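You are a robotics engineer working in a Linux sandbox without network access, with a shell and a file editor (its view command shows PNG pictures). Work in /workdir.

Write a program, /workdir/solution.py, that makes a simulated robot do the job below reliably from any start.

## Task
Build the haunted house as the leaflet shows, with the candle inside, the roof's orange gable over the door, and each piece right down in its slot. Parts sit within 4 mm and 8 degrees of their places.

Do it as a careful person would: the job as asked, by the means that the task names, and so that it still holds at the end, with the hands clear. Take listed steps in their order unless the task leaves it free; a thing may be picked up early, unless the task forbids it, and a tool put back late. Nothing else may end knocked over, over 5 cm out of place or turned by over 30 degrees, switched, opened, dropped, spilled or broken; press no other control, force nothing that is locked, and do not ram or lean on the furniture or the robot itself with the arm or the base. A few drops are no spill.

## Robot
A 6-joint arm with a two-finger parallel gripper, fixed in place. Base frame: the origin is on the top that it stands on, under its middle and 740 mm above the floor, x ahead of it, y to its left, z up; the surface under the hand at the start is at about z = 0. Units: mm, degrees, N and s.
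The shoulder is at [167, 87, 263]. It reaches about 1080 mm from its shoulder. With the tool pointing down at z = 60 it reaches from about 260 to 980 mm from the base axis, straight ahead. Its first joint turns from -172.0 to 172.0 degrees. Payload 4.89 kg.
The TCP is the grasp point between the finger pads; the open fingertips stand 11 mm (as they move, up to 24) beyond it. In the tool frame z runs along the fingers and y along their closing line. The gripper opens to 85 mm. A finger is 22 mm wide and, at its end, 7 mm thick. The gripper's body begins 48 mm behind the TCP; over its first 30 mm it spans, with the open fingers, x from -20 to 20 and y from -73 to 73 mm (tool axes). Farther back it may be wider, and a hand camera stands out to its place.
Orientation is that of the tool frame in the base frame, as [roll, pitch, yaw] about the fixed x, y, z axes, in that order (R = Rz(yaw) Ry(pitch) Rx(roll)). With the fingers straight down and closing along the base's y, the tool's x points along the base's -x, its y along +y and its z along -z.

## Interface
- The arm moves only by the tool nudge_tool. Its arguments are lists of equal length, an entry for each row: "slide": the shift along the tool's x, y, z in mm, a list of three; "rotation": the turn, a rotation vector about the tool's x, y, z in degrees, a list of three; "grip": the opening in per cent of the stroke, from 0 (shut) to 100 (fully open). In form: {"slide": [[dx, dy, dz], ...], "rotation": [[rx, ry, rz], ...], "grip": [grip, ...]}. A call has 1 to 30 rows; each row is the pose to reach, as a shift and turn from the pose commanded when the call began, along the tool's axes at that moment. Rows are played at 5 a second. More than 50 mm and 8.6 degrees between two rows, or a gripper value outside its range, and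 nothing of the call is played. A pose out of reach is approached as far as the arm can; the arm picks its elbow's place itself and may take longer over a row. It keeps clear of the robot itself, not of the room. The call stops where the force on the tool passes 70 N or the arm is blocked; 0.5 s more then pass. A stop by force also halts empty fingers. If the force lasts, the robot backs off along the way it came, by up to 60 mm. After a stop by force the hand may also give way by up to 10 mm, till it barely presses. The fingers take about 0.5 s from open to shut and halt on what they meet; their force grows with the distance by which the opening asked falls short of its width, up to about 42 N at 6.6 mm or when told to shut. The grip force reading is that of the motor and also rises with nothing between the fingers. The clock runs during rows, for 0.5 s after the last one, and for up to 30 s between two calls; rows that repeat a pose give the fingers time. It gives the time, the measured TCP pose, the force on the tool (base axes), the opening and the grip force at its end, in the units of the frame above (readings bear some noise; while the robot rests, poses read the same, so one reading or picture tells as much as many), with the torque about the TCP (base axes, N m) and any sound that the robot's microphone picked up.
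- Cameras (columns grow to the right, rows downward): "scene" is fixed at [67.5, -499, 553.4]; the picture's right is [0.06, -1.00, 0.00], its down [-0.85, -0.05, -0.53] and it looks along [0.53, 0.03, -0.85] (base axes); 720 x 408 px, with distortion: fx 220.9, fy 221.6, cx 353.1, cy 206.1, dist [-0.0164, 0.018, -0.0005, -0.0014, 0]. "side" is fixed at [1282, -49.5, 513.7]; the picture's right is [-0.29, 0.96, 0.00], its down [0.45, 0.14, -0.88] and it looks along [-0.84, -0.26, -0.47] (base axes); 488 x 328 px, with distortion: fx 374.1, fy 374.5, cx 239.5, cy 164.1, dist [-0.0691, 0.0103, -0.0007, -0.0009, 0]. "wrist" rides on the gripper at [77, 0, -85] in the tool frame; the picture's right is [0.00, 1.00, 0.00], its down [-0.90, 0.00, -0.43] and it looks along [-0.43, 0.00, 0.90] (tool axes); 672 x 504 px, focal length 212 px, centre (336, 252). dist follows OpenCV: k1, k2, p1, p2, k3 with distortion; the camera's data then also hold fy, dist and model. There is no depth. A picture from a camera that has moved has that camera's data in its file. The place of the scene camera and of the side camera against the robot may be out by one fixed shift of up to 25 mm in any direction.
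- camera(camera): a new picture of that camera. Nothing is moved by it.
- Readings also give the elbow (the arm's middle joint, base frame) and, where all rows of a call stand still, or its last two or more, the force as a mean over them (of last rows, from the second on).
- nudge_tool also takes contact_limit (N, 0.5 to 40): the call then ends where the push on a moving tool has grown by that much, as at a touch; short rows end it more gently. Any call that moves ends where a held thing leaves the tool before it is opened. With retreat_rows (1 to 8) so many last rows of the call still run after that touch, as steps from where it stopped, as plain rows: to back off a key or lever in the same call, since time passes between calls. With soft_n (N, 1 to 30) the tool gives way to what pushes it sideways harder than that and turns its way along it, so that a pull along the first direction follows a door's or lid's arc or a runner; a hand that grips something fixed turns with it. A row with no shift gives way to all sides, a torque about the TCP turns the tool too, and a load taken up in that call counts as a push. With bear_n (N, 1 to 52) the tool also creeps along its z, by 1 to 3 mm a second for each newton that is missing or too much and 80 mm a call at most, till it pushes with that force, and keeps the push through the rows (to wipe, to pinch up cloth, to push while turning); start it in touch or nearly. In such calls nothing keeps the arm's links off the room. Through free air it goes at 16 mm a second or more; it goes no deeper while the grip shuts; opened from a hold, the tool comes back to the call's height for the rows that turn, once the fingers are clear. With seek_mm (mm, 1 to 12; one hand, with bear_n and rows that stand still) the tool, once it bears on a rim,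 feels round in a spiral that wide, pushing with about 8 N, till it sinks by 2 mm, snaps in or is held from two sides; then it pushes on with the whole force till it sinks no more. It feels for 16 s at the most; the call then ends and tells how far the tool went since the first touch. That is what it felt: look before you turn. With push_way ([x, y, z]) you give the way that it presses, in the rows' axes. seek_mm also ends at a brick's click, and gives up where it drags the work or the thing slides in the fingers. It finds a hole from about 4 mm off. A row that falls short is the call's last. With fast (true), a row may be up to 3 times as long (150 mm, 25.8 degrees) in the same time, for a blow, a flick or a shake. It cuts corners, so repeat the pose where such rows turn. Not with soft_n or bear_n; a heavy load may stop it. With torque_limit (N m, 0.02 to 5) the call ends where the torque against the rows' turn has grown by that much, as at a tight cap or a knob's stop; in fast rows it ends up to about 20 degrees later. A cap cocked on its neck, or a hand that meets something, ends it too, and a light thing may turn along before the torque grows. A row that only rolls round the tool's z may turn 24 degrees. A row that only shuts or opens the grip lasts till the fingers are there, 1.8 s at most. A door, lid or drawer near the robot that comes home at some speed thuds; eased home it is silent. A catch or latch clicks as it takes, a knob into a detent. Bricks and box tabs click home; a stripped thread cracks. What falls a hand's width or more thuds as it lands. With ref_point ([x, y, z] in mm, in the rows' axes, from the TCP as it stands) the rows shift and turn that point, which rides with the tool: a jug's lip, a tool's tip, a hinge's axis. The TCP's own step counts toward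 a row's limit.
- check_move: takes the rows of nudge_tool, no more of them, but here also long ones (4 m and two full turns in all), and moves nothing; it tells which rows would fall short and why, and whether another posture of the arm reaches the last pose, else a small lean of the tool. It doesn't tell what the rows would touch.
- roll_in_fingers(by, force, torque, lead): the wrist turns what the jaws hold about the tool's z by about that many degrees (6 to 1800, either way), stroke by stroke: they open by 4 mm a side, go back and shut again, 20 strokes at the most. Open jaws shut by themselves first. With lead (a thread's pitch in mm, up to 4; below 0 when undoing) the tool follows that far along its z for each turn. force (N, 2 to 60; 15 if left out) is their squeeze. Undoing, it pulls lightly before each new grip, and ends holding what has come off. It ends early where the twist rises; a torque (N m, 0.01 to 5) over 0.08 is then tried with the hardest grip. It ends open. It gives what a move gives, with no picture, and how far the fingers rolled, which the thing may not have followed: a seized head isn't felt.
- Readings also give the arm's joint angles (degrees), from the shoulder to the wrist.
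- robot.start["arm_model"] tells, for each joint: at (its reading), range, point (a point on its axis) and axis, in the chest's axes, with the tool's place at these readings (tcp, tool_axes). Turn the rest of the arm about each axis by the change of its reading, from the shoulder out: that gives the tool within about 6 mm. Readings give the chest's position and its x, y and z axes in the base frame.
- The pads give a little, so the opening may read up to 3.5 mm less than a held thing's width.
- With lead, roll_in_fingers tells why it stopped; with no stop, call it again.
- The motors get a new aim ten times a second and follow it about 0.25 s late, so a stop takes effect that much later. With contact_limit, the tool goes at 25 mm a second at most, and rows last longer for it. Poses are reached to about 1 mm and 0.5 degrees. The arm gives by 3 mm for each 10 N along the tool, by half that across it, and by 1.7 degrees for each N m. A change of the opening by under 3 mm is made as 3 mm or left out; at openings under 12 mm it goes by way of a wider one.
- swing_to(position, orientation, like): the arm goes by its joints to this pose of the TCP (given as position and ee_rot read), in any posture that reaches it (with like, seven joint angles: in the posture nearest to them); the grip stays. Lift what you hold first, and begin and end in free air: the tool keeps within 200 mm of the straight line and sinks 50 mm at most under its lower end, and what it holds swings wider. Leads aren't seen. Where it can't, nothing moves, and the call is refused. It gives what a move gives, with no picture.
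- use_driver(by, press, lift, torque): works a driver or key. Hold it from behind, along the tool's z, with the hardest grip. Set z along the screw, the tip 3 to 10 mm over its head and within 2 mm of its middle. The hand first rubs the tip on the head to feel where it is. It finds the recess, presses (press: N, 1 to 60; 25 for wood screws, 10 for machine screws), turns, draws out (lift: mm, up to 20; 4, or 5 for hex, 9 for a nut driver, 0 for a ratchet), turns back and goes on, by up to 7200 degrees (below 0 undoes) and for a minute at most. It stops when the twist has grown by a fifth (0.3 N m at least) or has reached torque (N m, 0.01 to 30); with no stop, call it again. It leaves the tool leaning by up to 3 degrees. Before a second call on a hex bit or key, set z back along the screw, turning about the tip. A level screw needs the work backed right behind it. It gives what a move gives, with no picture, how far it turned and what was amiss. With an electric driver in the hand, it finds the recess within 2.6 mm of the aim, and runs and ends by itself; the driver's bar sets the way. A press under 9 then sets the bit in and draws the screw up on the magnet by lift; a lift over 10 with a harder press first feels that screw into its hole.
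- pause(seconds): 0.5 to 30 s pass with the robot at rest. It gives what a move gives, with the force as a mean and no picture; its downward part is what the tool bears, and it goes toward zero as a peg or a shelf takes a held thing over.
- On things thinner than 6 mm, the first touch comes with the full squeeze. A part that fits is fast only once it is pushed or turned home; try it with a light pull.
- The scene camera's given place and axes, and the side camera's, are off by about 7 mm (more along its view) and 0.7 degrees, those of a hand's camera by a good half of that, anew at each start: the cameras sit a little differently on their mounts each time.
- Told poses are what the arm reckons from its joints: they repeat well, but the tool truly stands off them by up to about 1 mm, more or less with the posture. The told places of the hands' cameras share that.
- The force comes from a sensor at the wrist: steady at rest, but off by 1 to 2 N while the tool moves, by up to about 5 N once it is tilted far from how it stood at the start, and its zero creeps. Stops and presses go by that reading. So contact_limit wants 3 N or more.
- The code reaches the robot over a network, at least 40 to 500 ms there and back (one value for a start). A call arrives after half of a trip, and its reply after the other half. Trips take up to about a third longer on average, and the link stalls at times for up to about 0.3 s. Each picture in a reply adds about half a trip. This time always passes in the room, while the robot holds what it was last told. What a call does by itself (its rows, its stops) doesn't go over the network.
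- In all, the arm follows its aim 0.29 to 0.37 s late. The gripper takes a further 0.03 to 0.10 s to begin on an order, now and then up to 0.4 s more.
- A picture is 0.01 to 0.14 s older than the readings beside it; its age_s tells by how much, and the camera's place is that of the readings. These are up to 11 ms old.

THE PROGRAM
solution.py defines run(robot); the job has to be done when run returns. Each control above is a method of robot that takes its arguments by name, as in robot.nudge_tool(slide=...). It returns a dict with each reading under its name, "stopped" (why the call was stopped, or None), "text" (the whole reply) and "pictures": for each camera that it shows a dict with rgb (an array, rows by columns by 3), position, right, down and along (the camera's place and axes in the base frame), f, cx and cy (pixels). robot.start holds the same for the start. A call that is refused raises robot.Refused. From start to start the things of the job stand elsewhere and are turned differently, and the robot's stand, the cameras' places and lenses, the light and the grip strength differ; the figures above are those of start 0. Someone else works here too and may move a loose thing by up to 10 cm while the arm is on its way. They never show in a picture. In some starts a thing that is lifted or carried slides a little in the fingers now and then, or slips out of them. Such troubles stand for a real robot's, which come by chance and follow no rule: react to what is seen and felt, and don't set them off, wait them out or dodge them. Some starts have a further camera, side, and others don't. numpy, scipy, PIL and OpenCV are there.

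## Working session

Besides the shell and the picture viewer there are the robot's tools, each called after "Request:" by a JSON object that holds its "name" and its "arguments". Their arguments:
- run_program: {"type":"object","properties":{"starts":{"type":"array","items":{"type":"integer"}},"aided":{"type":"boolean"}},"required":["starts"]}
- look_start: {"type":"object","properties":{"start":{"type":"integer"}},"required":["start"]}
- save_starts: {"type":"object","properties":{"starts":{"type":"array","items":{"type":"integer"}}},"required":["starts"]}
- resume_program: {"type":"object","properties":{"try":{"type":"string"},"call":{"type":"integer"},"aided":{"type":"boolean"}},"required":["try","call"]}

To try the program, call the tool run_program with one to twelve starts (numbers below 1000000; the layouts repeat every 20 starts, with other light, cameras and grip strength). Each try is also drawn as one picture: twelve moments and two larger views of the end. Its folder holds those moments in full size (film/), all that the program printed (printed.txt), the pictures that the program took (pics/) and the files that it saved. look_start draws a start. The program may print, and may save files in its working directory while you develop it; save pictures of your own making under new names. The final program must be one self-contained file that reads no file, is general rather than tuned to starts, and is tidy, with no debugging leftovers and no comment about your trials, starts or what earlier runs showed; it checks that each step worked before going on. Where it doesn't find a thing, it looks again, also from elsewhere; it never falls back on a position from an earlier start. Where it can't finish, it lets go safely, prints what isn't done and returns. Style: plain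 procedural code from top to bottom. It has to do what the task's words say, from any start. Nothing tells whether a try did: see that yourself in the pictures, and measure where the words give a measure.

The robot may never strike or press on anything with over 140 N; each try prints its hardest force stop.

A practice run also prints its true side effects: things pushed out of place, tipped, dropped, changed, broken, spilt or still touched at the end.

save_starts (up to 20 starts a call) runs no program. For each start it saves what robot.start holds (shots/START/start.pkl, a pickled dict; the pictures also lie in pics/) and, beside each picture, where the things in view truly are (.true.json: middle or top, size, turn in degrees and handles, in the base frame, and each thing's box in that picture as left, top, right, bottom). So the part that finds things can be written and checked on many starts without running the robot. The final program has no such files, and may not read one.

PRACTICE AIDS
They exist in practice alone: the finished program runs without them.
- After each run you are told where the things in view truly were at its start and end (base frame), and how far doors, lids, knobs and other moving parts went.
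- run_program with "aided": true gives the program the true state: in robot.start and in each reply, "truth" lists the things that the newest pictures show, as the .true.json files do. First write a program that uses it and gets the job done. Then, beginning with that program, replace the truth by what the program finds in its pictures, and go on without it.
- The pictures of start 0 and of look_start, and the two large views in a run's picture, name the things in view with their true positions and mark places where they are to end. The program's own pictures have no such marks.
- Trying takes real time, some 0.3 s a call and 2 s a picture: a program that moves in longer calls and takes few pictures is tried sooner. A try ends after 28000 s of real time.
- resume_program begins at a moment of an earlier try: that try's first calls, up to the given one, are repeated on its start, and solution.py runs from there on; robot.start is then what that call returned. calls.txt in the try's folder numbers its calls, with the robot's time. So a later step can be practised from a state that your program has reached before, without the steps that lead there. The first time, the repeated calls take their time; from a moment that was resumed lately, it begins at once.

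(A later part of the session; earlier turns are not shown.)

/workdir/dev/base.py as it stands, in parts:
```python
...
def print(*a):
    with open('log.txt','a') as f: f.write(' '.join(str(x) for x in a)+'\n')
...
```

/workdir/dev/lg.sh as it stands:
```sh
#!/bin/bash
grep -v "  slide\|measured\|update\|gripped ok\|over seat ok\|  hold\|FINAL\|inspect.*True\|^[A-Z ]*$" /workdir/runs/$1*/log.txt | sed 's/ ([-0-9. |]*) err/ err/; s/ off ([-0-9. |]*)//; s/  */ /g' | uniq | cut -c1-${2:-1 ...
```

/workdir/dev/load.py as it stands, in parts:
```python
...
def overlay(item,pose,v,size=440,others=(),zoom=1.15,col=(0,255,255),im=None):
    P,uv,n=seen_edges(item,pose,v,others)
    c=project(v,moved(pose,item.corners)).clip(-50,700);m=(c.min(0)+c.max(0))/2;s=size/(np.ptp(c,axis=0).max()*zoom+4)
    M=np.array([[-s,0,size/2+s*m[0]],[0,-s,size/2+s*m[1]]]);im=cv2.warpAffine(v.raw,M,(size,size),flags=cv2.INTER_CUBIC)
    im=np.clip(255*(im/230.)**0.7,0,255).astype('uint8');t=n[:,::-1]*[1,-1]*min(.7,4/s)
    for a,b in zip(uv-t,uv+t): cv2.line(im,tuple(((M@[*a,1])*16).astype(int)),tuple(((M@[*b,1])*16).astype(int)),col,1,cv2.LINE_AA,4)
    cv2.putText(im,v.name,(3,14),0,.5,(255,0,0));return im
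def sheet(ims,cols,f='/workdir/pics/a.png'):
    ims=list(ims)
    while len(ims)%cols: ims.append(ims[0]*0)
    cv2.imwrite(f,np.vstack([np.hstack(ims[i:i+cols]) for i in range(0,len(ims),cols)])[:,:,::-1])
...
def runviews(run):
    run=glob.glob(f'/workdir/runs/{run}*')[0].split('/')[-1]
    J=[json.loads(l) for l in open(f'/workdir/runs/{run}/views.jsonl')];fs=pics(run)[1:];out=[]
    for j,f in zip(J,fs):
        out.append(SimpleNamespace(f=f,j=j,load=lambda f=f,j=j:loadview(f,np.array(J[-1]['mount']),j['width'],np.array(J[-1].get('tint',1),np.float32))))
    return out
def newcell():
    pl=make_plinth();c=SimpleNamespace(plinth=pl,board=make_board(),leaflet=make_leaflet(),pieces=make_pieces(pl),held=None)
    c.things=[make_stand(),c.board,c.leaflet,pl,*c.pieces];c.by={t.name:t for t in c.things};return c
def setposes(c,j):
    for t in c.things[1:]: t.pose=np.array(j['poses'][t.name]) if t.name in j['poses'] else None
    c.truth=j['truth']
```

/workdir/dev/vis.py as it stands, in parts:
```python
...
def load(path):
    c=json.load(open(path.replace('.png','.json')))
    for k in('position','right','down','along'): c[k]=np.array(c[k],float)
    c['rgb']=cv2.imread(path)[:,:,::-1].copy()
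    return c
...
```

```bash
cd /workdir; awk '/^RIGHT WALL/{p=1} /^LEFT WALL/{exit} p' runs/027_start82/log.txt | grep -v short: | cut -c1-170 | head -120
```

```text
RIGHT WALL
  confirm right wall fit 0.80 paint 0.61 board (0.4 -0.2 0.1 | -0.2 0.0 0.3) err [0.2 1.1 0.1] yaw 0.3 tilt 0/0
  plan right wall tested 2 [(48, 0, 0, 'seat', 'w5', 'lean 0 0', 'room 8.0 8.0')]
  shut F=[-0.3, 0.3, 0.9] w=4.8 g=41 off (0.1 -0.1 -0.1 | -0.0 -0.2 -0.1)
  gripped ok d=[ 1.  -0.5 -0. ] tilt 0/0 w=4.8
  over seat SLID d=[ 0.4 -0.4 12.9] tilt 0/0 w=4.8
  slide (1.0 0.0 2.0 | 0.0 -0.0 0.0) 127
  measured SLID d=[-0.6 -0.4 10.9] tilt 0/0 w=4.8
   update plinth 0.87 (0.2 -0.1 -0.0 | 0.0 0.0 0.0) err [ 0.1  0.6 -0. ] yaw -0.0 tilt 0/0
  gap 11.1 (-0.5 -0.1 -11.1 | -0.0 0.1 -0.3) F=[-0.5, 0.6, 1.5] w=4.8 g=41 STOP
  gap 11.0 (-0.5 -0.1 -11.0 | -0.0 -0.0 -0.2) F=[-0.1, 0.5, 1.1] w=4.8 g=41 STOP
  gap 11.1 (-0.7 0.6 -11.1 | 0.0 -0.1 0.2) F=[0.2, -0.1, 1.3] w=4.8 g=41 STOP
  gap 11.0 (-0.9 0.4 -11.0 | 0.0 -0.1 0.2) F=[0.0, 0.5, 1.7] w=4.8 g=41 STOP
  gap 10.9 (1.0 0.6 -10.9 | -0.0 -0.2 -0.3) F=[0.1, 0.5, 1.5] w=4.8 g=41 STOP
  gap 10.9 (0.7 0.7 -10.9 | -0.0 -0.1 -0.2) F=[0.1, 0.3, 1.5] w=4.8 g=41 STOP
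  gap 11.2 (0.5 -0.6 -11.2 | 0.0 0.1 0.3) F=[-1.7, 1.3, 0.5] w=4.8 g=41 STOP
  gap 11.1 (0.6 -0.4 -11.1 | 0.0 -0.0 0.3) F=[-1.4, 0.7, 1.3] w=4.8 g=41 STOP
  gap 11.0 (-1.0 -0.5 -11.0 | -0.0 -0.3 -0.2) F=[-0.9, 0.4, 0.6] w=4.8 g=41 STOP
  gap 10.9 (-0.4 -0.5 -10.9 | -0.0 -0.1 -0.2) F=[-1.1, 0.2, 1.6] w=4.8 g=41 STOP
  gap 11.1 (-0.3 0.5 -11.1 | -0.1 -0.0 0.3) F=[0.5, 0.1, 2.0] w=4.8 g=41 STOP
  gap 11.0 (-0.1 0.6 -11.0 | -0.1 -0.1 0.3) F=[0.3, 0.7, 2.4] w=4.8 g=41 STOP
  gap 11.1 (0.9 -0.0 -11.1 | 0.1 0.1 -0.2) F=[-0.9, 1.1, 1.0] w=4.8 g=41 STOP
  gap 11.0 (0.9 -0.0 -11.0 | 0.1 0.1 -0.2) F=[-1.0, 1.2, 1.4] w=4.8 g=42 STOP
  gap 10.7 (-0.5 -0.2 -10.7 | 0.0 -0.0 0.1) F=[-1.0, 0.7, 1.3] w=4.8 g=41 STOP
  gap 10.7 (-0.5 -0.2 -10.7 | 0.1 0.0 0.1) F=[-0.7, 0.5, 1.7] w=4.8 g=40 STOP
  gap 10.9 (-1.1 0.3 -10.9 | -0.2 -0.3 -0.0) F=[-0.7, 0.5, 0.6] w=4.8 g=41 STOP
  gap 10.7 (-1.3 0.4 -10.7 | -0.1 -0.2 -0.0) F=[-0.2, 0.0, 1.2] w=4.8 g=41 STOP
  gap 10.9 (-0.1 -0.1 -10.9 | 0.1 0.1 -0.0) F=[0.6, 0.5, 1.4] w=4.8 g=40 STOP
  gap 10.8 (0.0 -0.2 -10.8 | -0.0 0.1 -0.0) F=[0.0, -0.1, 1.8] w=4.8 g=41 STOP
  gap 11.0 (0.2 0.1 -11.0 | -0.0 0.1 -0.0) F=[-0.7, 1.2, 0.9] w=4.8 g=41 STOP
  gap 10.8 (0.4 0.4 -10.8 | 0.0 -0.1 0.1) F=[-0.4, 1.0, 1.8] w=4.8 g=41 STOP
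  gap 10.7 (-0.1 0.1 -10.7 | -0.0 -0.0 -0.0) F=[-1.4, 0.9, 1.4] w=4.8 g=41 STOP
  gap 10.7 (-0.0 0.1 -10.7 | -0.0 -0.1 -0.0) F=[-0.8, 0.3, 1.7] w=4.8 g=41 STOP
  gap 10.7 (-1.2 -0.8 -10.7 | 0.1 -0.2 -0.0) F=[-0.2, 0.2, 1.5] w=4.8 g=41 STOP
  gap 10.7 (-1.2 -0.9 -10.7 | -0.0 -0.2 -0.0) F=[-0.5, 0.2, 1.6] w=4.8 g=41 STOP
  gap 10.6 (0.6 0.5 -10.6 | -0.2 0.1 -0.0) F=[0.2, 1.0, 1.6] w=4.8 g=42 STOP
  gap 10.6 (0.4 0.8 -10.6 | -0.1 0.1 0.1) F=[-0.8, 0.6, 1.6] w=4.8 g=41 STOP
  gap 10.8 (0.2 -0.0 -10.8 | 0.4 0.1 -0.4) F=[-1.2, 1.4, 0.9] w=4.8 g=41 STOP
  gap 10.8 (0.3 -0.1 -10.8 | 0.3 0.1 -0.3) F=[-0.7, 1.1, 1.3] w=4.8 g=41 STOP
  gap 10.6 (-0.5 -0.4 -10.6 | -0.2 0.1 -0.0) F=[-1.2, 0.3, 0.8] w=4.8 g=41 STOP
  gap 10.6 (-0.5 -0.4 -10.6 | -0.2 0.1 -0.0) F=[-0.8, 0.0, 1.6] w=4.8 g=41 STOP
  gap 10.7 (-0.8 0.3 -10.7 | -0.1 -0.4 -0.0) F=[-0.2, 0.7, 1.3] w=4.8 g=41 STOP
  gap 10.4 (-1.1 0.2 -10.4 | 0.0 -0.1 0.1) F=[1.9, -0.3, 1.7] w=4.8 g=41 STOP
  over seat SLID d=[-0.1 -0.1 10.9] tilt 1/1 w=4.8
  slide (2.0 0.0 0.0 | 0.0 2.0 -0.0) 127
  measured SLID d=[-1.7 -0.1 12.9] tilt 3/1 w=4.8
   update plinth 0.91 (-2.8 -1.5 0.0 | 0.0 0.0 0.2) err [ 0.   1.5 -0. ] yaw 0.2 tilt 0/0
  gap 52.0 (-2.0 -0.1 -52.0 | 0.3 -0.2 0.2) F=[-0.8, 0.9, 1.8] w=4.8 g=41 STOP
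  gap 50.0 (-2.8 -0.4 -50.0 | 0.1 0.0 0.1) F=[0.2, 1.5, 2.3] w=4.8 g=41 STOP
  gap 11.9 (-0.4 -0.1 -11.9 | -0.3 -0.2 0.1) F=[-1.1, 0.5, 1.3] w=4.8 g=41 STOP
  gap 11.9 (-0.3 -0.0 -11.9 | -0.3 -0.2 0.1) F=[-1.2, 0.6, 1.6] w=4.8 g=41 STOP
  gap 11.9 (0.5 0.7 -12.0 | 0.3 0.0 0.1) F=[-0.6, 1.0, 1.5] w=4.8 g=41 STOP
  gap 11.9 (0.4 0.7 -11.9 | 0.3 0.1 0.1) F=[-0.6, 1.5, 1.2] w=4.8 g=41 STOP
  gap 11.9 (-0.5 -0.2 -11.9 | -0.3 -0.0 0.1) F=[-0.8, 1.3, 1.2] w=4.8 g=41 STOP
  gap 11.9 (-0.5 0.1 -11.9 | -0.3 -0.1 0.1) F=[-1.3, 1.0, 1.7] w=4.8 g=41 STOP
  gap 11.7 (-0.9 -0.1 -11.7 | 0.3 -0.0 -0.0) F=[-0.8, 0.5, 1.6] w=4.8 g=41 STOP
  gap 11.7 (-0.8 -0.5 -11.7 | 0.1 -0.0 -0.1) F=[-1.0, 0.9, 1.5] w=4.8 g=41 STOP
  gap 12.0 (-0.9 -0.0 -12.0 | -0.4 -0.1 -0.0) F=[-0.1, 1.1, 1.7] w=4.8 g=41 STOP
  gap 11.9 (-0.9 0.3 -11.9 | -0.2 -0.1 -0.1) F=[0.1, 1.1, 2.0] w=4.8 g=41 STOP
  gap 12.1 (0.6 -0.1 -12.2 | -0.1 0.3 -0.0) F=[-0.2, 1.8, 1.4] w=4.8 g=41 STOP
  gap 11.8 (1.0 0.5 -11.9 | 0.3 0.1 -0.1) F=[-1.4, 1.7, 0.7] w=4.8 g=41 STOP
  gap 11.8 (-0.8 -0.4 -11.8 | 0.2 0.0 0.3) F=[-0.6, 0.7, 1.2] w=4.8 g=41 STOP
  gap 11.8 (-0.8 -0.4 -11.8 | 0.1 -0.1 0.3) F=[-0.9, 0.8, 2.4] w=4.8 g=41 STOP
  gap 12.1 (-1.0 0.2 -12.1 | -0.2 -0.4 -0.2) F=[-0.4, 1.0, 1.4] w=4.8 g=41 STOP
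  gap 11.8 (-1.3 0.2 -11.8 | -0.0 -0.1 -0.2) F=[-0.1, 1.0, 1.6] w=4.8 g=41 STOP
  gap 11.6 (-0.3 0.1 -11.6 | -0.2 0.1 0.4) F=[0.1, 0.7, 1.0] w=4.8 g=41 STOP
  gap 11.5 (-0.3 0.5 -11.5 | 0.0 -0.0 0.3) F=[-0.2, 0.9, 1.3] w=4.8 g=41 STOP
  gap 12.1 (0.1 0.4 -12.1 | 0.1 0.3 -0.2) F=[0.0, 1.9, 1.2] w=4.8 g=41 STOP
  gap 11.8 (0.4 0.2 -11.8 | -0.0 0.1 -0.2) F=[-0.2, 1.7, 1.5] w=4.8 g=41 STOP
  gap 11.7 (-0.7 -0.2 -11.7 | -0.1 0.0 -0.2) F=[-0.9, 1.0, 1.8] w=4.8 g=41 STOP
  gap 11.6 (-0.7 -0.1 -11.6 | -0.1 0.0 -0.1) F=[-0.7, 1.7, 2.0] w=4.8 g=41 STOP
  gap 11.6 (-0.9 -0.3 -11.6 | 0.1 -0.1 0.2) F=[0.2, 0.1, 1.3] w=4.8 g=41 STOP
  gap 11.6 (-1.1 -0.3 -11.6 | 0.1 -0.1 0.2) F=[-0.6, 0.4, 1.8] w=4.8 g=40 STOP
  gap 11.5 (-0.3 0.6 -11.5 | 0.1 -0.2 -0.2) F=[0.5, 0.9, 1.3] w=4.8 g=41 STOP
  gap 11.5 (-0.2 0.7 -11.5 | 0.1 -0.2 -0.2) F=[0.0, 1.1, 1.6] w=4.8 g=41 STOP
  gap 11.8 (0.1 -0.2 -11.8 | -0.3 0.3 0.3) F=[-1.4, 1.9, 0.8] w=4.8 g=41 STOP
  gap 11.8 (0.1 -0.3 -11.8 | -0.3 0.3 0.3) F=[-0.7, 1.6, 1.1] w=4.8 g=41 STOP
  gap 11.5 (-1.0 -0.4 -11.5 | 0.2 -0.0 -0.1) F=[-0.9, 0.8, 1.5] w=4.8 g=41 STOP
  gap 11.5 (-1.0 -0.4 -11.5 | 0.2 -0.0 -0.1) F=[-0.5, 0.2, 1.8] w=4.8 g=41 STOP
  gap 11.5 (-1.3 0.1 -11.5 | -0.1 -0.2 0.4) F=[-0.1, 0.4, 1.3] w=4.8 g=41 STOP
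  gap 11.5 (-1.3 0.1 -11.5 | -0.1 -0.2 0.3) F=[-0.4, 0.5, 1.4] w=4.8 g=41 STOP
SETBACK the right wall would not go down into its place
  over seat SLID d=[-0.9 -0.5 12. ] tilt 0/0 w=4.8
  slide (-0.0 0.0 1.0 | 0.0 4.0 0.0) 127
  measured SLID d=[ 0.5 -0.5 11. ] tilt 2/0 w=4.8
   update board 0.68 (0.2 -0.3 0.0 | 0.0 0.0 0.0) err [0.  0.7 0. ] yaw -0.0 tilt 0/0
  gap 22.6 (-1.7 -0.0 -22.5 | -0.0 -0.1 -0.0) F=[-0.2, 0.7, 0.0] w=4.8 g=41 STOP
  gap 22.4 (-2.0 0.4 -22.3 | -0.0 -0.1 -0.0) F=[-0.4, 0.4, 1.6] w=4.8 g=41 STOP
  gap 22.3 (-1.4 0.4 -22.3 | 0.1 -0.1 -0.0) F=[-1.1, 0.3, 1.3] w=4.8 g=41 STOP
  gap 22.3 (-1.5 0.2 -22.3 | -0.0 -0.2 -0.0) F=[-1.1, 0.6, 2.0] w=4.8 g=40 STOP
  gap 22.2 (-1.4 0.0 -22.2 | 0.1 -0.2 -0.0) F=[-0.2, 0.5, 1.6] w=4.8 g=41 STOP
  gap 22.2 (-1.4 -0.2 -22.2 | -0.0 -0.2 -0.0) F=[-0.3, 0.7, 1.4] w=4.8 g=41 STOP
  gap 10.6 (-1.0 -0.1 -10.6 | 0.3 0.2 -0.0) F=[-0.8, 0.8, 1.5] w=4.8 g=41 STOP
  gap 10.1 (-0.7 -0.8 -10.1 | -0.1 0.0 -0.1) F=[-0.9, 0.7, 1.2] w=4.8 g=42 STOP
  gap 12.1 (-0.8 -1.0 -12.1 | 0.5 -0.0 -0.0) F=[2.5, -1.5, -0.9] w=4.8 g=41 STOP
  gap 10.2 (-1.0 -1.4 -10.2 | 0.3 0.1 -0.0) F=[1.6, -2.9, 0.0] w=4.8 g=41 STOP
  gap 10.1 (-1.0 1.1 -10.1 | -0.6 -0.0 0.1) F=[-0.4, 0.4, 1.4] w=4.8 g=41 STOP
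  gap 10.1 (-1.2 0.9 -10.0 | -0.6 -0.0 0.1) F=[-1.1, 0.3, 1.0] w=4.8 g=41 STOP
  gap 10.1 (-0.6 0.9 -10.1 | -0.0 0.1 -0.0) F=[-2.3, 2.0, 0.6] w=4.8 g=41 STOP
  gap 10.0 (-0.6 0.9 -10.0 | -0.0 0.1 -0.0) F=[-2.0, 1.9, 1.5] w=4.8 g=41 STOP
  gap 10.1 (-1.3 -0.1 -10.0 | 0.7 -0.2 0.2) F=[-0.6, 0.9, 1.2] w=4.8 g=41 STOP
  gap 10.0 (-1.3 -0.8 -9.9 | 0.2 -0.1 0.2) F=[-0.6, 0.5, 1.7] w=4.8 g=41 STOP
  gap 10.0 (-0.2 -0.8 -10.0 | -0.1 0.0 -0.1) F=[0.3, -0.1, 1.6] w=4.8 g=41 STOP
  gap 9.9 (-0.6 -0.8 -9.9 | -0.0 -0.1 -0.1) F=[-0.6, -0.1, 1.7] w=4.8 g=41 STOP
  gap 10.0 (-1.5 0.3 -9.9 | -0.2 0.1 -0.1) F=[-0.6, 1.0, 1.2] w=4.8 g=42 STOP
  gap 9.8 (-1.0 0.3 -9.8 | -0.2 0.0 -0.1) F=[-0.3, 0.8, 1.4] w=4.8 g=41 STOP
  gap 10.1 (-1.6 1.9 -10.0 | -0.6 -0.3 -0.0) F=[-3.4, 3.3, 0.7] w=4.8 g=41 STOP
  gap 10.0 (-1.7 2.1 -9.9 | -0.4 -0.3 -0.0) F=[-3.6, 3.9, 0.3] w=4.8 g=41 STOP
  gap 9.9 (-1.1 -1.0 -9.8 | 0.4 -0.1 -0.0) F=[-1.1, 0.9, 0.6] w=4.8 g=41 STOP
  gap 9.8 (-1.2 -1.0 -9.7 | 0.3 -0.2 -0.0) F=[-1.6, 1.3, 1.5] w=4.8 g=41 STOP
  gap 13.5 (-0.7 -2.7 -13.5 | 1.0 0.2 -0.0) F=[2.8, -1.4, -1.3] w=4.8 g=41 STOP
  gap 9.8 (-0.9 -2.4 -9.8 | 0.8 -0.0 -0.0) F=[3.4, -3.5, -0.9] w=4.8 g=41 STOP
  gap 10.4 (-1.3 2.7 -10.3 | -1.0 -0.1 0.2) F=[-1.2, 1.0, 0.4] w=4.8 g=41 STOP
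  gap 9.9 (-1.5 2.5 -9.8 | -0.5 -0.1 -0.1) F=[-2.6, 3.3, 0.6] w=4.8 g=40 STOP
  gap 11.7 (-1.2 -0.0 -11.6 | -0.2 -0.3 0.1) F=[-4.9, 2.5, -0.5] w=4.8 g=41 STOP
  gap 9.8 (-1.7 0.1 -9.7 | -0.1 -0.1 0.1) F=[-5.5, 2.5, 1.7] w=4.8 g=40 STOP
  gap 11.1 (-0.7 -2.4 -11.1 | 1.3 -0.2 -0.0) F=[1.7, -1.0, -0.8] w=4.8 g=41 STOP
  gap 10.0 (-1.3 -2.8 -9.9 | 0.9 -0.1 0.1) F=[0.8, -2.8, 0.2] w=4.8 g=41 STOP
  gap 12.3 (-0.9 -0.5 -12.3 | -0.2 0.3 -0.1) F=[0.6, -2.3, -0.7] w=4.8 g=41 STOP
  gap 9.8 (-0.2 -0.7 -9.8 | -0.4 -0.1 -0.1) F=[1.8, -0.5, -0.1] w=4.8 g=42 STOP
```

```bash
cd /workdir && grep -v short: runs/027_start92/log.txt | grep -B12 -A12 "stopped" | cut -c1-200; for r in 82 84; do echo; grep "plan" runs/027_start$r/log.txt | cut -c1-200; grep -c short: runs/027_start$r/log.txt; done
```

```text
  plan candle tested 2 [(12, 14, 1, 'seat', 'w36', 'lean 0 0', 'room 8.0 5.5')]
  plan door wall tested 2 [(20, 0, 0, 'seat', 'w5', 'lean 0 0', 'room 8.0 8.0')]
  plan window wall tested 2 [(22, 0, 0, 'seat', 'w5', 'lean 0 0', 'room 8.0 8.0')]
  plan right wall tested 2 [(48, 0, 0, 'seat', 'w5', 'lean 0 0', 'room 8.0 8.0')]
  plan right wall tested 1509 [(48, 977, 6, 'holder', 'w77', 'lean 57 33', 'room 4.2 5.5'), (6, 162, 40, 'table', 'w5', 'lean 45 45', 'room 7.9 7.9'), (40, 0, 0, 'seat', 'w5', 'lean 0 0', 'room 8.0 8.
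  plan right wall tested 348 [(48, 162, 40, 'table', 'w5', 'lean 45 45', 'room 7.9 7.9'), (40, 0, 0, 'seat', 'w5', 'lean 0 0', 'room 8.0 8.0')]
  plan right wall tested 8 [(48, 1, 0, 'seat', 'w5', 'lean 0 0', 'room 8.0 8.0')]
  plan right wall tested 1563 [(48, 961, 31, 'table', 'w77', 'lean 45 45', 'room 3.8 5.5'), (31, 67, 2, 'holder', 'w5', 'lean 60 30', 'room 7.5 5.0'), (2, 0, 0, 'seat', 'w5', 'lean 0 0', 'room 8.0 8.0
  plan right wall tested 136 [(48, 67, 2, 'holder', 'w5', 'lean 60 30', 'room 7.5 5.0'), (2, 0, 0, 'seat', 'w5', 'lean 0 0', 'room 8.0 8.0')]
  plan right wall tested 44 [(48, 0, 0, 'seat', 'w5', 'lean 0 0', 'room 8.0 8.0')]
  plan left wall tested 2 [(54, 0, 0, 'seat', 'w5', 'lean 0 0', 'room 8.0 8.0')]
  plan roof tested 2 [(41, 7, 0, 'seat', 'w18', 'lean 0 0', 'room 8.0 8.0')]
  plan bat tested 4 [(20, 2, 0, 'seat', 'w5', 'lean 10 10', 'room 6.2 6.2')]
  plan bat tested 47 [(20, 681, 0, 'seat', 'w69', 'lean 44 45', 'room 3.8 8.0')]
  plan bat tested 3 [(20, 175, 0, 'seat', 'w69', 'lean 45 45', 'room 8.0 8.0')]
  plan bat tested 495 [(20, 464, 14, 'table', 'w13', 'lean 23 0', 'room 3.4 4.0'), (14, 668, 0, 'seat', 'w69', 'lean 45 45', 'room 4.0 8.0')]
  plan bat tested 25 [(20, 668, 0, 'seat', 'w69', 'lean 44 45', 'room 3.9 8.0')]
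  plan chimney tested 22 [(38, 87, 21, 'table', 'w24', 'lean 5 5', 'room 8.0 8.0'), (21, 95, 0, 'seat', 'w24', 'lean 26 60', 'room 5.1 8.0')]
  plan chimney tested 7 [(38, 95, 0, 'seat', 'w24', 'lean 26 60', 'room 3.8 8.0')]
  plan trunk tested 2 [(20, 0, 0, 'seat', 'w5', 'lean 0 0', 'room 8.0 8.0')]
  plan crown tested 2 [(24, 0, 0, 'seat', 'w5', 'lean 0 0', 'room 8.0 8.0')]
  plan gravestone tested 2 [(20, 0, 0, 'seat', 'w5', 'lean 0 0', 'room 8.0 6.2')]
  plan gravestone tested 2 [(20, 1, 0, 'seat', 'w5', 'lean 0 0', 'room 8.0 6.2')]
  plan ghost tested 212 [(22, 219, 4, 'holder', 'w41', 'lean 15 15', 'room 8.0 8.0'), (4, 0, 0, 'seat', 'w5', 'lean 0 0', 'room 8.0 3.5')]
  plan ghost tested 603 [(22, 631, 2, 'holder', 'w41', 'lean 44 45', 'room 4.1 8.0'), (2, 219, 4, 'holder', 'w41', 'lean 15 15', 'room 8.0 8.0'), (4, 0, 0, 'seat', 'w5', 'lean 0 0', 'room 8.0 3.5')]
  plan ghost tested 201 [(22, 6, 5, 'holder', 'w5', 'lean 30 30', 'room 8.0 8.0'), (5, 0, 0, 'seat', 'w5', 'lean 0 0', 'room 8.0 3.5')]
  plan ghost tested 46 [(22, 0, 0, 'seat', 'w5', 'lean 0 0', 'room 8.0 3.5')]
  plan right fence tested 76 [(20, 211, 0, 'seat', 'w60', 'lean 45 45', 'room 7.0 6.4')]
  plan right fence tested 291 [(20, 467, 9, 'table', 'w59', 'lean 1 0', 'room 3.9 4.0'), (9, 677, 0, 'seat', 'w59', 'lean 57 33', 'room 4.0 6.8')]
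  plan right fence tested 38 [(20, 677, 0, 'seat', 'w59', 'lean 57 33', 'room 3.7 6.8')]
  plan left fence tested 23 [(22, 215, 0, 'seat', 'w60', 'lean 15 15', 'room 8.0 8.0')]
456

  plan candle tested 2 [(12, 6, 2, 'seat', 'w36', 'lean 1 0', 'room 8.0 5.5')]
  plan door wall tested 2 [(20, 0, 0, 'seat', 'w5', 'lean 0 0', 'room 8.0 8.0')]
  plan window wall tested 2 [(22, 0, 0, 'seat', 'w5', 'lean 0 0', 'room 8.0 8.0')]
  plan right wall tested 2 [(48, 0, 0, 'seat', 'w5', 'lean 0 0', 'room 8.0 8.0')]
  plan left wall tested 2 [(54, 0, 0, 'seat', 'w5', 'lean 0 0', 'room 8.0 8.0')]
  plan roof tested 2 [(41, 7, 0, 'seat', 'w18', 'lean 0 0', 'room 8.0 8.0')]
  plan bat tested 2 [(20, 0, 0, 'seat', 'w5', 'lean 0 0', 'room 8.0 8.0')]
  plan bat tested 69 [(20, 671, 0, 'seat', 'w69', 'lean 46 45', 'room 3.6 8.0')]
  plan chimney tested 6 [(38, 30, 1, 'seat', 'w24', 'lean 26 60', 'room 5.2 8.0')]
  plan trunk tested 5 [(20, 2, 0, 'seat', 'w5', 'lean 10 10', 'room 7.6 7.6')]
  plan crown tested 4 [(24, 2, 0, 'seat', 'w5', 'lean 10 10', 'room 8.0 8.0')]
  plan gravestone tested 2 [(20, 0, 0, 'seat', 'w5', 'lean 0 0', 'room 8.0 6.2')]
  plan ghost tested 274 [(22, 219, 4, 'holder', 'w41', 'lean 15 15', 'room 8.0 7.4'), (4, 0, 0, 'seat', 'w5', 'lean 0 0', 'room 3.8 3.5')]
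  plan ghost tested 636 [(22, 631, 2, 'holder', 'w41', 'lean 45 45', 'room 4.9 8.0'), (2, 219, 4, 'holder', 'w41', 'lean 15 15', 'room 8.0 7.4'), (4, 0, 0, 'seat', 'w5', 'lean 0 0', 'room 3.8 3.5')]
  plan ghost tested 716 [(22, 444, 6, 'table', 'w41', 'lean 12 0', 'room 8.0 4.0'), (6, 631, 2, 'holder', 'w41', 'lean 45 45', 'room 4.0 8.0'), (2, 219, 4, 'holder', 'w41', 'lean 15 15', 'room 8.0 7.4
  plan ghost tested 657 [(22, 655, 2, 'holder', 'w41', 'lean 45 45', 'room 3.6 8.0'), (2, 219, 4, 'holder', 'w41', 'lean 15 15', 'room 8.0 7.4'), (4, 0, 0, 'seat', 'w5', 'lean 0 0', 'room 3.8 3.5')]
  plan ghost tested 236 [(22, 294, 1, 'seat', 'w5', 'lean 33 33', 'room 8.0 3.5')]
  plan ghost tested 875 [(22, 497, 6, 'table', 'w41', 'lean 1 0', 'room 1.2 4.0'), (6, 631, 2, 'holder', 'w41', 'lean 45 45', 'room 4.0 8.0'), (2, 219, 4, 'holder', 'w41', 'lean 15 15', 'room 8.0 7.4'
  plan ghost tested 656 [(22, 607, 2, 'holder', 'w39', 'lean 45 45', 'room 4.3 8.0'), (2, 219, 4, 'holder', 'w41', 'lean 15 15', 'room 8.0 7.4'), (4, 0, 0, 'seat', 'w5', 'lean 0 0', 'room 3.8 3.5')]
  plan ghost tested 247 [(22, 297, 1, 'seat', 'w5', 'lean 33 33', 'room 8.0 3.5')]
  plan ghost tested 252 LAY 339 w5 lean 59
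  plan ghost tested 780 [(22, 662, 3, 'holder', 'w41', 'lean 30 60', 'room 3.8 6.5'), (3, 218, 5, 'holder', 'w41', 'lean 15 15', 'room 8.0 7.3'), (5, 73, 1, 'seat', 'w5', 'lean 0 0', 'room 3.7 3.5')]
  plan ghost tested 338 [(22, 218, 5, 'holder', 'w41', 'lean 15 15', 'room 8.0 7.4'), (5, 73, 1, 'seat', 'w5', 'lean 0 0', 'room 3.8 3.5')]
  plan ghost tested 95 [(22, 73, 1, 'seat', 'w5', 'lean 0 0', 'room 4.1 3.5')]
  plan right fence tested 43 [(20, 214, 1, 'seat', 'w60', 'lean 15 15', 'room 7.0 8.0')]
  plan crown tested 123 [(24, 1496, 0, 'seat', 'w11', 'lean 3 45', 'room 4.9 5.3')]
  plan right fence tested 29 [(20, 677, 0, 'seat', 'w59', 'lean 57 33', 'room 4.4 6.8')]
  plan left fence tested 23 [(22, 215, 0, 'seat', 'w60', 'lean 15 15', 'room 8.0 8.0')]
910
```

```bash
cd /workdir && export OMP_NUM_THREADS=1 OPENBLAS_NUM_THREADS=1 && cat > dev/t23.py <<'E'
exec(open('/workdir/dev/load.py').read())
R=runviews('027_start82');c=newcell()
idx=[n for n,r in enumerate(R) if r.j['held']=='right wall'][:4];print(idx)
ims=[]
for n in idx:
    v=R[n].load();setposes(c,R[n].j);p=c.by['right wall'];pose=np.array(R[n].j['tool'])@np.array(R[idx[0]].j['hold'])
    ims.append(overlay(p,pose,v,700,[v.gripper],zoom=1.3))
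sheet(ims,2)
E
python dev/t23.py; grep -h "over seat SLID\|measured SLID" runs/0*/log.txt | wc -l; grep -A2 "over seat SLID" runs/02[1-7]*/log.txt | grep -v "^--" | cut -c6-110 | head -70
```

```text
[31, 32, 33, 34]
93
022_start43/log.txt:  over seat SLID d=[ 1.1 -0.   3.8] tilt 0/0 w=4.8
022_start43/log.txt-  slide (0.0 0.0 5.0 | 0.0 0.0 0.0)
022_start43/log.txt-  measured ok d=[ 1.1 -0.  -1.2] tilt 0/0 w=4.8
022_start45/log.txt:  over seat SLID d=[ 1.7 -0.1 -3.2] tilt 0/2 w=35.5
022_start45/log.txt-  slide (0.0 0.0 0.0 | 0.0 0.0 0.0)
022_start45/log.txt-  hold 0.59 (-0.4 -0.0 -0.2 | -0.1 1.1 0.1)
022_start45/log.txt:  over seat SLID d=[-1.8 -0.5  1.4] tilt 0/6 w=24.8
022_start45/log.txt-  slide (0.0 0.0 0.0 | 0.0 0.0 0.0)
022_start45/log.txt-  hold 0.50 (0.2 -0.0 -0.1 | 0.5 -0.1 1.2)
022_start47/log.txt:  over seat SLID d=[ 2.5 -0.1 10.8] tilt 85/73 w=25.2
022_start47/log.txt-  slide (1.0 0.0 13.0 | 0.0 0.0 0.0)
022_start47/log.txt-  hold 0.68 (11.5 0.1 -5.7 | 0.7 -15.8 -0.3)
022_start47/log.txt:  over seat SLID d=[ 0.2 -0.3 -0.4] tilt 0/5 w=24.8
022_start47/log.txt-  slide (0.0 0.0 -2.0 | 0.0 0.0 0.0)
022_start47/log.txt-  hold 0.77 (0.6 -0.3 -1.1 | -0.1 -0.7 0.2)
023_start48/log.txt:  over seat SLID d=[ 1.7  0.8 -1.4] tilt 0/2 w=35.7
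023_start48/log.txt-  slide (0.0 0.0 0.0 | 0.0 0.0 0.0)
023_start48/log.txt-  hold 0.63 (0.0 -0.3 -0.2 | -0.4 0.4 0.0)
024_start60/log.txt:  over seat SLID d=[ 1.   0.6 -1.8] tilt 0/2 w=35.1
024_start60/log.txt-  slide (0.0 0.0 0.0 | 0.0 0.0 0.0)
024_start60/log.txt-  hold 0.66 (-0.1 0.8 0.1 | 1.1 0.4 0.0)
024_start64/log.txt:  over seat SLID d=[ 0.6 -1.6 -1.8] tilt 0/2 w=35.6
024_start64/log.txt-  slide (0.0 0.0 0.0 | 0.0 0.0 0.0)
024_start64/log.txt-  hold 0.70 (0.2 -0.2 -0.6 | -0.1 0.4 -0.1)
025_start52/log.txt:  over seat SLID d=[ 2.7  0.1 -1.6] tilt 0/2 w=35.3
025_start52/log.txt-  slide (0.0 0.0 0.0 | 0.0 0.0 0.0)
025_start52/log.txt-  hold 0.59 (-0.4 0.0 -0.1 | 0.3 0.9 0.1)
025_start60/log.txt:  over seat SLID d=[ 1.9  0.7 -2.6] tilt 0/2 w=35.7
025_start60/log.txt-  slide (0.0 0.0 0.0 | 0.0 0.0 0.0)
025_start60/log.txt-  hold 0.66 (2.2 -0.2 -0.9 | -0.7 -2.8 -0.0)
025_start60/log.txt:  over seat SLID d=[ 1.3  0.5 -0.2] tilt 0/5 w=60.0
025_start60/log.txt-  slide (0.0 0.0 0.0 | 0.0 2.0 0.0)
025_start60/log.txt-  hold 0.69 (0.3 -0.0 -0.6 | -0.0 4.3 -0.0)
025_start62/log.txt:  over seat SLID d=[ 0.1 -0.1  3.5] tilt 0/0 w=4.9
025_start62/log.txt-  slide (1.0 0.0 0.0 | 0.0 0.0 0.0)
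025_start62/log.txt-  measured SLID d=[ 0.1 -0.1  3.5] tilt 0/0 w=4.9
025_start62/log.txt:  over seat SLID d=[ 1.6  0.7 -1.7] tilt 0/1 w=41.9
025_start62/log.txt-  slide (0.0 0.0 0.0 | 0.0 0.0 0.0)
025_start62/log.txt-  hold 0.89 (0.6 -0.2 -0.7 | 0.4 -0.0 0.4)
025_start62/log.txt:  over seat SLID d=[ 1.9  0.4 -2.1] tilt 0/0 w=41.9
025_start62/log.txt-  slide (0.0 0.0 0.0 | 0.0 0.0 0.0)
025_start62/log.txt-  hold 0.82 (-0.0 -0.0 0.1 | 0.0 0.3 -0.1)
025_start64/log.txt:  over seat SLID d=[ 0.5 -1.  -2.3] tilt 0/2 w=35.6
025_start64/log.txt-  slide (0.0 0.0 0.0 | 0.0 0.0 0.0)
025_start64/log.txt-  hold 0.64 (0.6 0.5 -1.2 | 1.3 0.3 -0.1)
025_start64/log.txt:  over seat SLID d=[-2.4 -0.7  0.5] tilt 0/0 w=18.0
025_start64/log.txt-  slide (0.0 0.0 0.0 | 0.0 0.0 0.0)
025_start64/log.txt-  hold 0.69 (-1.2 -0.2 -0.2 | -0.0 0.7 0.0)
025_start64/log.txt:  over seat SLID d=[-5.1 -0.   4.5] tilt 0/4 w=25.2
025_start64/log.txt-  slide (0.0 0.0 -1.0 | 0.0 0.0 0.0)
025_start64/log.txt-  hold 0.58 (-1.2 -0.0 0.8 | -0.6 1.8 -0.1)
025_start64/log.txt:  over seat SLID d=[-2.2 -0.3  3.4] tilt 0/1 w=25.2
025_start64/log.txt-  slide (0.0 0.0 0.0 | 0.0 2.0 0.0)
025_start64/log.txt-  hold 0.60 (1.3 -0.9 -2.1 | -2.9 3.1 -1.1)
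025_start64/log.txt:  over seat SLID d=[-4.9 -2.2  7.2] tilt 0/6 w=24.8
025_start64/log.txt-  slide (0.0 0.0 0.0 | 0.0 2.0 0.0)
025_start64/log.txt-  hold 0.64 (-2.3 0.7 3.8 | 2.4 1.3 2.8)
025_start64/log.txt:  over seat SLID d=[-2.3 -0.2  0.4] tilt 0/2 w=24.4
025_start64/log.txt-  slide (0.0 0.0 0.0 | 0.0 0.0 0.0)
025_start64/log.txt-  hold 0.63 (-0.8 -0.2 1.1 | -2.2 -1.1 -0.4)
025_start64/log.txt:  over seat SLID d=[-0.4 -0.8 -1.1] tilt 0/3 w=24.4
025_start64/log.txt-  slide (-1.0 0.0 0.0 | 0.0 0.0 0.0)
025_start64/log.txt-  hold 0.64 (0.2 -0.0 -1.1 | 1.0 1.1 -0.3)
025_start64/log.txt:  over seat SLID d=[ 1.  -0.9  5.8] tilt 0/1 w=60.0
025_start64/log.txt-  slide (2.0 0.0 5.0 | 0.0 2.0 0.0)
025_start64/log.txt-  hold 0.68 (-0.0 -0.1 0.7 | -0.1 -2.2 0.1)
026_start67/log.txt:  over seat SLID d=[ 3.3 -0.5  3.4] tilt 0/11 w=75.2
026_start67/log.txt-  slide (-1.0 0.0 -1.0 | 0.0 8.0 0.0) 120
026_start67/log.txt-  measured SLID d=[-0.7 -0.5  3.2] tilt 8/11 w=75.2
026_start67/log.txt:  over seat SLID d=[2.7 0.2 4.6] tilt 0/10 w=75.2
```

View /workdir/pics/a.png

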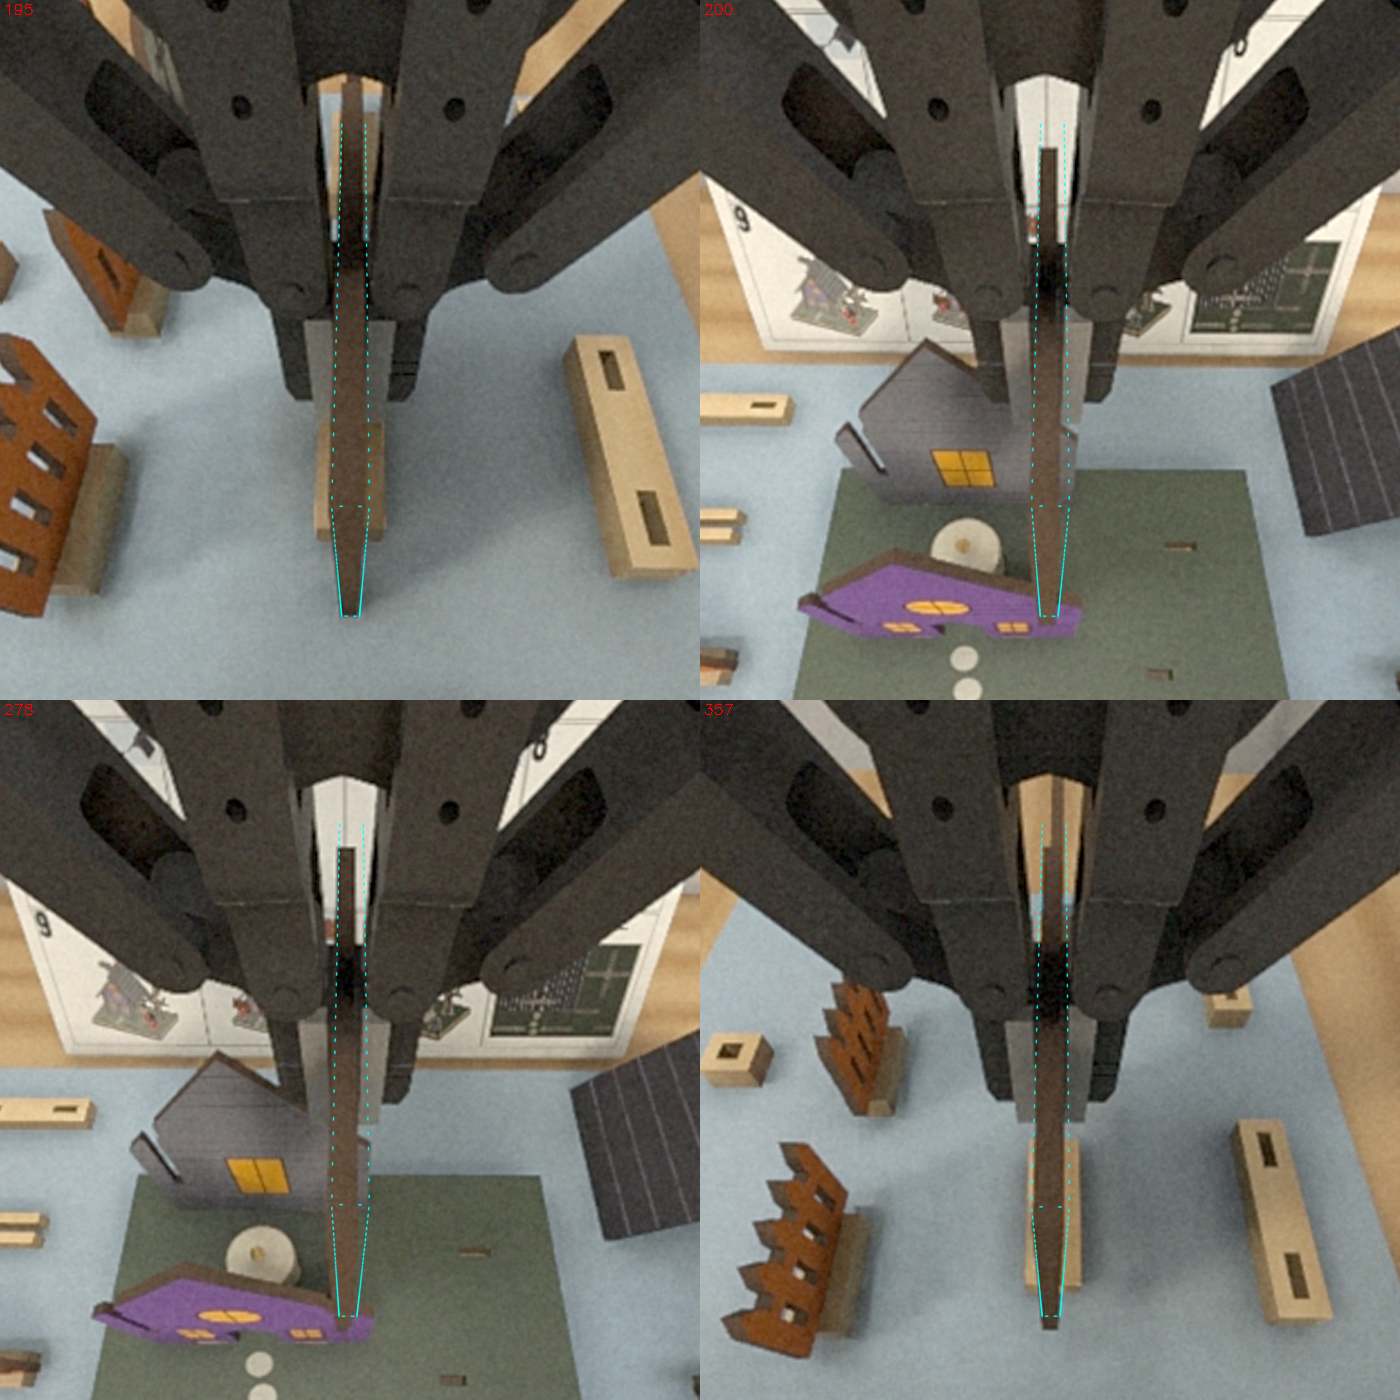

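```bash
cd /workdir && stat -c '%y %n' runs/027*/film.png runs/027*/solution.py | cut -c12-19,36-; for r in 80 92 82 84; do awk '{print $4}' runs/027_start$r/calls.txt | sort | uniq -c | tr '\n' ' '; echo; done; grep -v short: runs/027_start92/log.txt | awk '/F=/{match($0,/F=\[[^]]*\]/); s=substr($0,RSTART+3,RLENGTH-4); split(s,a,","); f=sqrt(a[1]^2+a[2]^2+a[3]^2); if (f>7) print NR": "$0}' | cut -c1-160; echo; dev/lg.sh 027_start84 150 | grep -v short: | awk '/ghost/{p=1} p' | head -70
```

```text
00:00:00 runs/027_start80/film.png
00:00:00 runs/027_start82/film.png
00:00:00 runs/027_start84/film.png
00:00:00 runs/027_start92/film.png
07:12:00 runs/027_start80/solution.py
07:12:00 runs/027_start82/solution.py
07:12:00 runs/027_start84/solution.py
07:12:00 runs/027_start92/solution.py
    132 camera     676 check_move     349 nudge_tool 
    132 camera     756 check_move     336 nudge_tool 
    225 camera    3249 check_move    1197 nudge_tool 
    184 camera    2885 check_move     550 nudge_tool 
103:   shut F=[-0.7, -3.0, 7.1] w=70.0 g=33 off (0.3 -0.1 -0.3 | -0.2 -0.2 0.2)

 confirm ghost fit 0.79 paint 0.69 board err [0.3 0.4 0.7] yaw -0.3 tilt 1/0
 plan ghost tested 274 [(22, 219, 4, 'holder', 'w41', 'lean 15 15', 'room 8.0 7.4'), (4, 0, 0, 'seat', 'w5', 'lean 0 0', 'room 3.8 3.5')]
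 shut F=[0.3, -0.9, 0.6] w=42.0 g=27
 gap 16.1 (-11.8 -0.2 -10.9 | -0.1 -0.0 0.2) F=[-0.2, -0.3, 3.2] w=42.0 g=27 STOP
SETBACK the ghost was laid down (practice)
DROPPED ghost from K [ -10. -213. 3.]
 confirm ghost fit 0.77 paint 0.72 loose err [0.7 0.1 0.5] yaw -0.1 tilt 90/90
 plan ghost tested 636 [(22, 631, 2, 'holder', 'w41', 'lean 45 45', 'room 4.9 8.0'), (2, 219, 4, 'holder', 'w41', 'lean 15 15', 'room 8.0 7.4'), (4, 0
 hover ghost 0.83 (-0.3 0.0 1.2 | -0.0 -0.0 0.0)
 shut F=[-0.1, -0.1, 3.0] w=41.5 g=27
 gap 11.6 (8.0 -0.0 -8.3 | -0.2 0.1 0.1) F=[0.3, -0.5, -0.1] w=41.5 g=26 STOP
 gap -7.0 (-5.4 0.2 4.6 | 0.1 0.1 0.1) F=[0.5, -2.2, 8.4] w=35.7 g=16
 confirm ghost fit 0.81 paint 0.79 loose err [ 0.3 -0.1 -0.1] yaw -179.5 tilt 101/101
 confirm ghost fit 0.74 paint 0.85 loose err [ 0.5 -0.3 0.7] yaw 180.0 tilt 101/101
 plan ghost tested 716 [(22, 444, 6, 'table', 'w41', 'lean 12 0', 'room 8.0 4.0'), (6, 631, 2, 'holder', 'w41', 'lean 45 45', 'room 4.0 8.0'), (2, 219
 hover ghost 0.78 (0.0 0.0 0.1 | 0.0 -0.0 -0.0)
 shut F=[0.5, -0.6, 0.7] w=42.0 g=27
 gap 1.0 (0.2 -0.3 -1.0 | -0.2 0.1 0.1) F=[0.3, -0.4, 1.1] w=42.0 g=27 STOP
 confirm ghost fit 0.77 paint 0.71 loose err [ 0.7 1.2 -0.7] yaw 179.6 tilt 90/90
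 plan ghost tested 657 [(22, 655, 2, 'holder', 'w41', 'lean 45 45', 'room 3.6 8.0'), (2, 219, 4, 'holder', 'w41', 'lean 15 15', 'room 8.0 7.4'), (4, 0
 hover ghost 0.78 (0.1 0.0 -2.0 | 0.0 0.0 0.0)
 shut F=[-1.0, 0.8, 2.2] w=42.0 g=27
 gap 10.5 (7.2 -0.5 -7.6 | 0.0 0.0 0.1) F=[0.4, -0.4, -0.2] w=42.0 g=27 STOP
 gap 0.6 (-0.2 -0.5 -1.0 | 0.1 0.2 0.1) F=[-0.1, -1.1, 1.7] w=42.0 g=27 STOP
 confirm ghost fit 0.80 paint 0.54 board err [0.2 0.5 0.4] yaw 179.3 tilt 0/0
 plan ghost tested 236 [(22, 294, 1, 'seat', 'w5', 'lean 33 33', 'room 8.0 3.5')]
 shut F=[0.7, -1.2, 2.7] w=5.2 g=24
 gap 11.0 (6.3 0.1 -9.0 | 0.1 -0.1 0.1) F=[-1.0, 0.6, 0.2] w=4.9 g=24 STOP
 gap 9.8 (5.4 0.5 -8.2 | 0.0 0.4 -0.0) F=[-1.2, 1.1, 0.3] w=4.9 g=24 STOP
 gap 9.4 (5.4 -0.6 -7.7 | 0.0 -0.1 -0.0) F=[-1.0, 0.9, 0.3] w=4.9 g=24 STOP
 gap 8.4 (4.1 0.1 -7.4 | 0.2 0.4 -0.0) F=[-1.5, 1.0, 0.0] w=4.9 g=24 STOP
 gap 8.5 (5.0 -0.1 -6.9 | -0.3 -0.1 -0.3) F=[-1.3, 0.4, 0.2] w=4.9 g=25 STOP
 gap 7.6 (4.6 0.5 -6.1 | -0.3 0.0 -0.3) F=[-1.6, 0.4, 1.3] w=4.9 g=24 STOP
 gap 6.3 (3.5 -0.3 -5.2 | -0.1 -0.0 0.3) F=[-1.3, 0.3, 0.8] w=4.9 g=24 STOP
 gap 4.9 (2.2 -0.1 -4.4 | -0.1 0.5 0.2) F=[-1.3, 0.5, 0.1] w=4.9 g=24 STOP
 gap 5.2 (3.2 -0.5 -4.1 | 0.2 -0.5 -0.3) F=[-0.9, 0.8, 0.2] w=4.9 g=25 STOP
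 gap 3.9 (2.1 -0.1 -3.3 | 0.4 0.3 -0.1) F=[-1.2, 0.7, 0.0] w=4.9 g=24 STOP
 confirm ghost fit 0.77 paint 0.77 loose err [ 0.5 0.7 -0.2] yaw 179.6 tilt 90/90
 confirm ghost fit 0.72 paint 0.80 loose err [0.3 0.8 0.3] yaw 179.7 tilt 91/90
 plan ghost tested 875 [(22, 497, 6, 'table', 'w41', 'lean 1 0', 'room 1.2 4.0'), (6, 631, 2, 'holder', 'w41', 'lean 45 45', 'room 4.0 8.0'), (2, 219,
 hover ghost 0.74 (0.6 0.0 0.0 | -0.0 -0.0 0.0)
 shut F=[-0.4, -0.1, 2.7] w=42.3 g=27
 gap 1.0 (0.2 0.1 -1.0 | -0.2 -0.1 0.1) F=[0.1, -0.1, 1.6] w=42.0 g=27 STOP
 confirm ghost fit 0.78 paint 0.74 loose err [ 0.1 1.1 -0.1] yaw 179.7 tilt 90/90
 plan ghost tested 656 [(22, 607, 2, 'holder', 'w39', 'lean 45 45', 'room 4.3 8.0'), (2, 219, 4, 'holder', 'w41', 'lean 15 15', 'room 8.0 7.4'), (4, 0
 hover ghost 0.82 (-0.0 0.0 -0.2 | -0.0 -0.0 -0.0)
 shut F=[-0.7, 0.9, 2.6] w=40.3 g=28
 gap 9.9 (6.5 -0.5 -7.5 | -0.0 0.0 0.1) F=[-0.2, -0.6, 0.2] w=40.3 g=27 STOP
 gap -0.2 (-0.3 -0.5 -0.0 | 0.1 -0.2 -0.1) F=[-3.5, -2.0, -1.7] w=39.7 g=27 STOP
 confirm ghost fit 0.78 paint 0.53 board err [1.6 0.5 0.3] yaw 179.6 tilt 1/0
 plan ghost tested 247 [(22, 297, 1, 'seat', 'w5', 'lean 33 33', 'room 8.0 3.5')]
 shut F=[0.8, -0.8, 2.7] w=4.9 g=25
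 gap 31.9 (-18.0 0.5 -26.3 | -0.1 0.1 0.2) F=[-1.6, 0.6, 0.8] w=4.9 g=24 STOP
 gap 11.0 (-6.4 -1.1 -9.0 | 0.3 -0.3 -0.1) F=[-1.7, 0.8, -0.4] w=4.9 g=24 STOP
 gap 9.9 (-5.8 -0.4 -8.0 | -0.1 0.4 0.1) F=[-1.8, 0.3, 0.6] w=4.9 g=24 STOP
 gap 9.4 (-5.4 -0.6 -7.7 | -0.2 0.3 0.0) F=[-1.6, 0.8, -0.1] w=4.9 g=24 STOP
 gap 8.8 (-4.7 -0.5 -7.4 | 0.2 -0.2 -0.2) F=[-1.4, 0.3, 1.6] w=4.9 g=24 STOP
 gap 8.4 (-4.5 -0.4 -7.1 | 0.2 -0.3 -0.3) F=[-1.6, 0.4, 0.2] w=4.9 g=25 STOP
 gap 6.3 (-3.8 -0.2 -5.0 | -0.1 0.3 -0.1) F=[-1.2, 0.5, -0.1] w=4.9 g=25 STOP
 gap 4.7 (-2.3 -0.2 -4.1 | -0.0 -0.2 -0.3) F=[-1.5, 0.7, -0.3] w=4.9 g=24 STOP
 gap 4.6 (-2.9 0.3 -3.6 | -0.2 0.3 0.4) F=[-3.2, 1.7, 1.6] w=4.9 g=24 STOP
 gap 3.0 (-1.9 0.1 -2.3 | -0.1 -0.3 0.3) F=[-1.6, 1.0, -0.6] w=4.9 g=25 STOP
 confirm ghost fit 0.75 paint 0.74 loose err [0.4 0.9 0.5] yaw 0.1 tilt 104/105
 plan ghost tested 252 LAY 339 w5 lean 59
 hover ghost 0.54 (0.2 -0.3 0.4 | -0.0 0.0 0.0)
 shut F=[0.3, -0.5, 3.0] w=5.2 g=25
 gap 18.9 (-0.2 -16.3 -9.5 | 0.3 0.1 0.2) F=[-1.7, 1.3, 2.3] w=5.2 g=25 STOP
 confirm ghost fit 0.84 paint 0.65 loose err [ 0.4 0.3 -0.2] yaw 0.0 tilt 90/90
 plan ghost tested 780 [(22, 662, 3, 'holder', 'w41', 'lean 30 60', 'room 3.8 6.5'), (3, 218, 5, 'holder', 'w41', 'lean 15 15', 'room 8.0 7.3'), (5, 7
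 hover ghost 0.82 (0.6 -0.0 -0.2 | -0.0 -0.0 -0.0)
```

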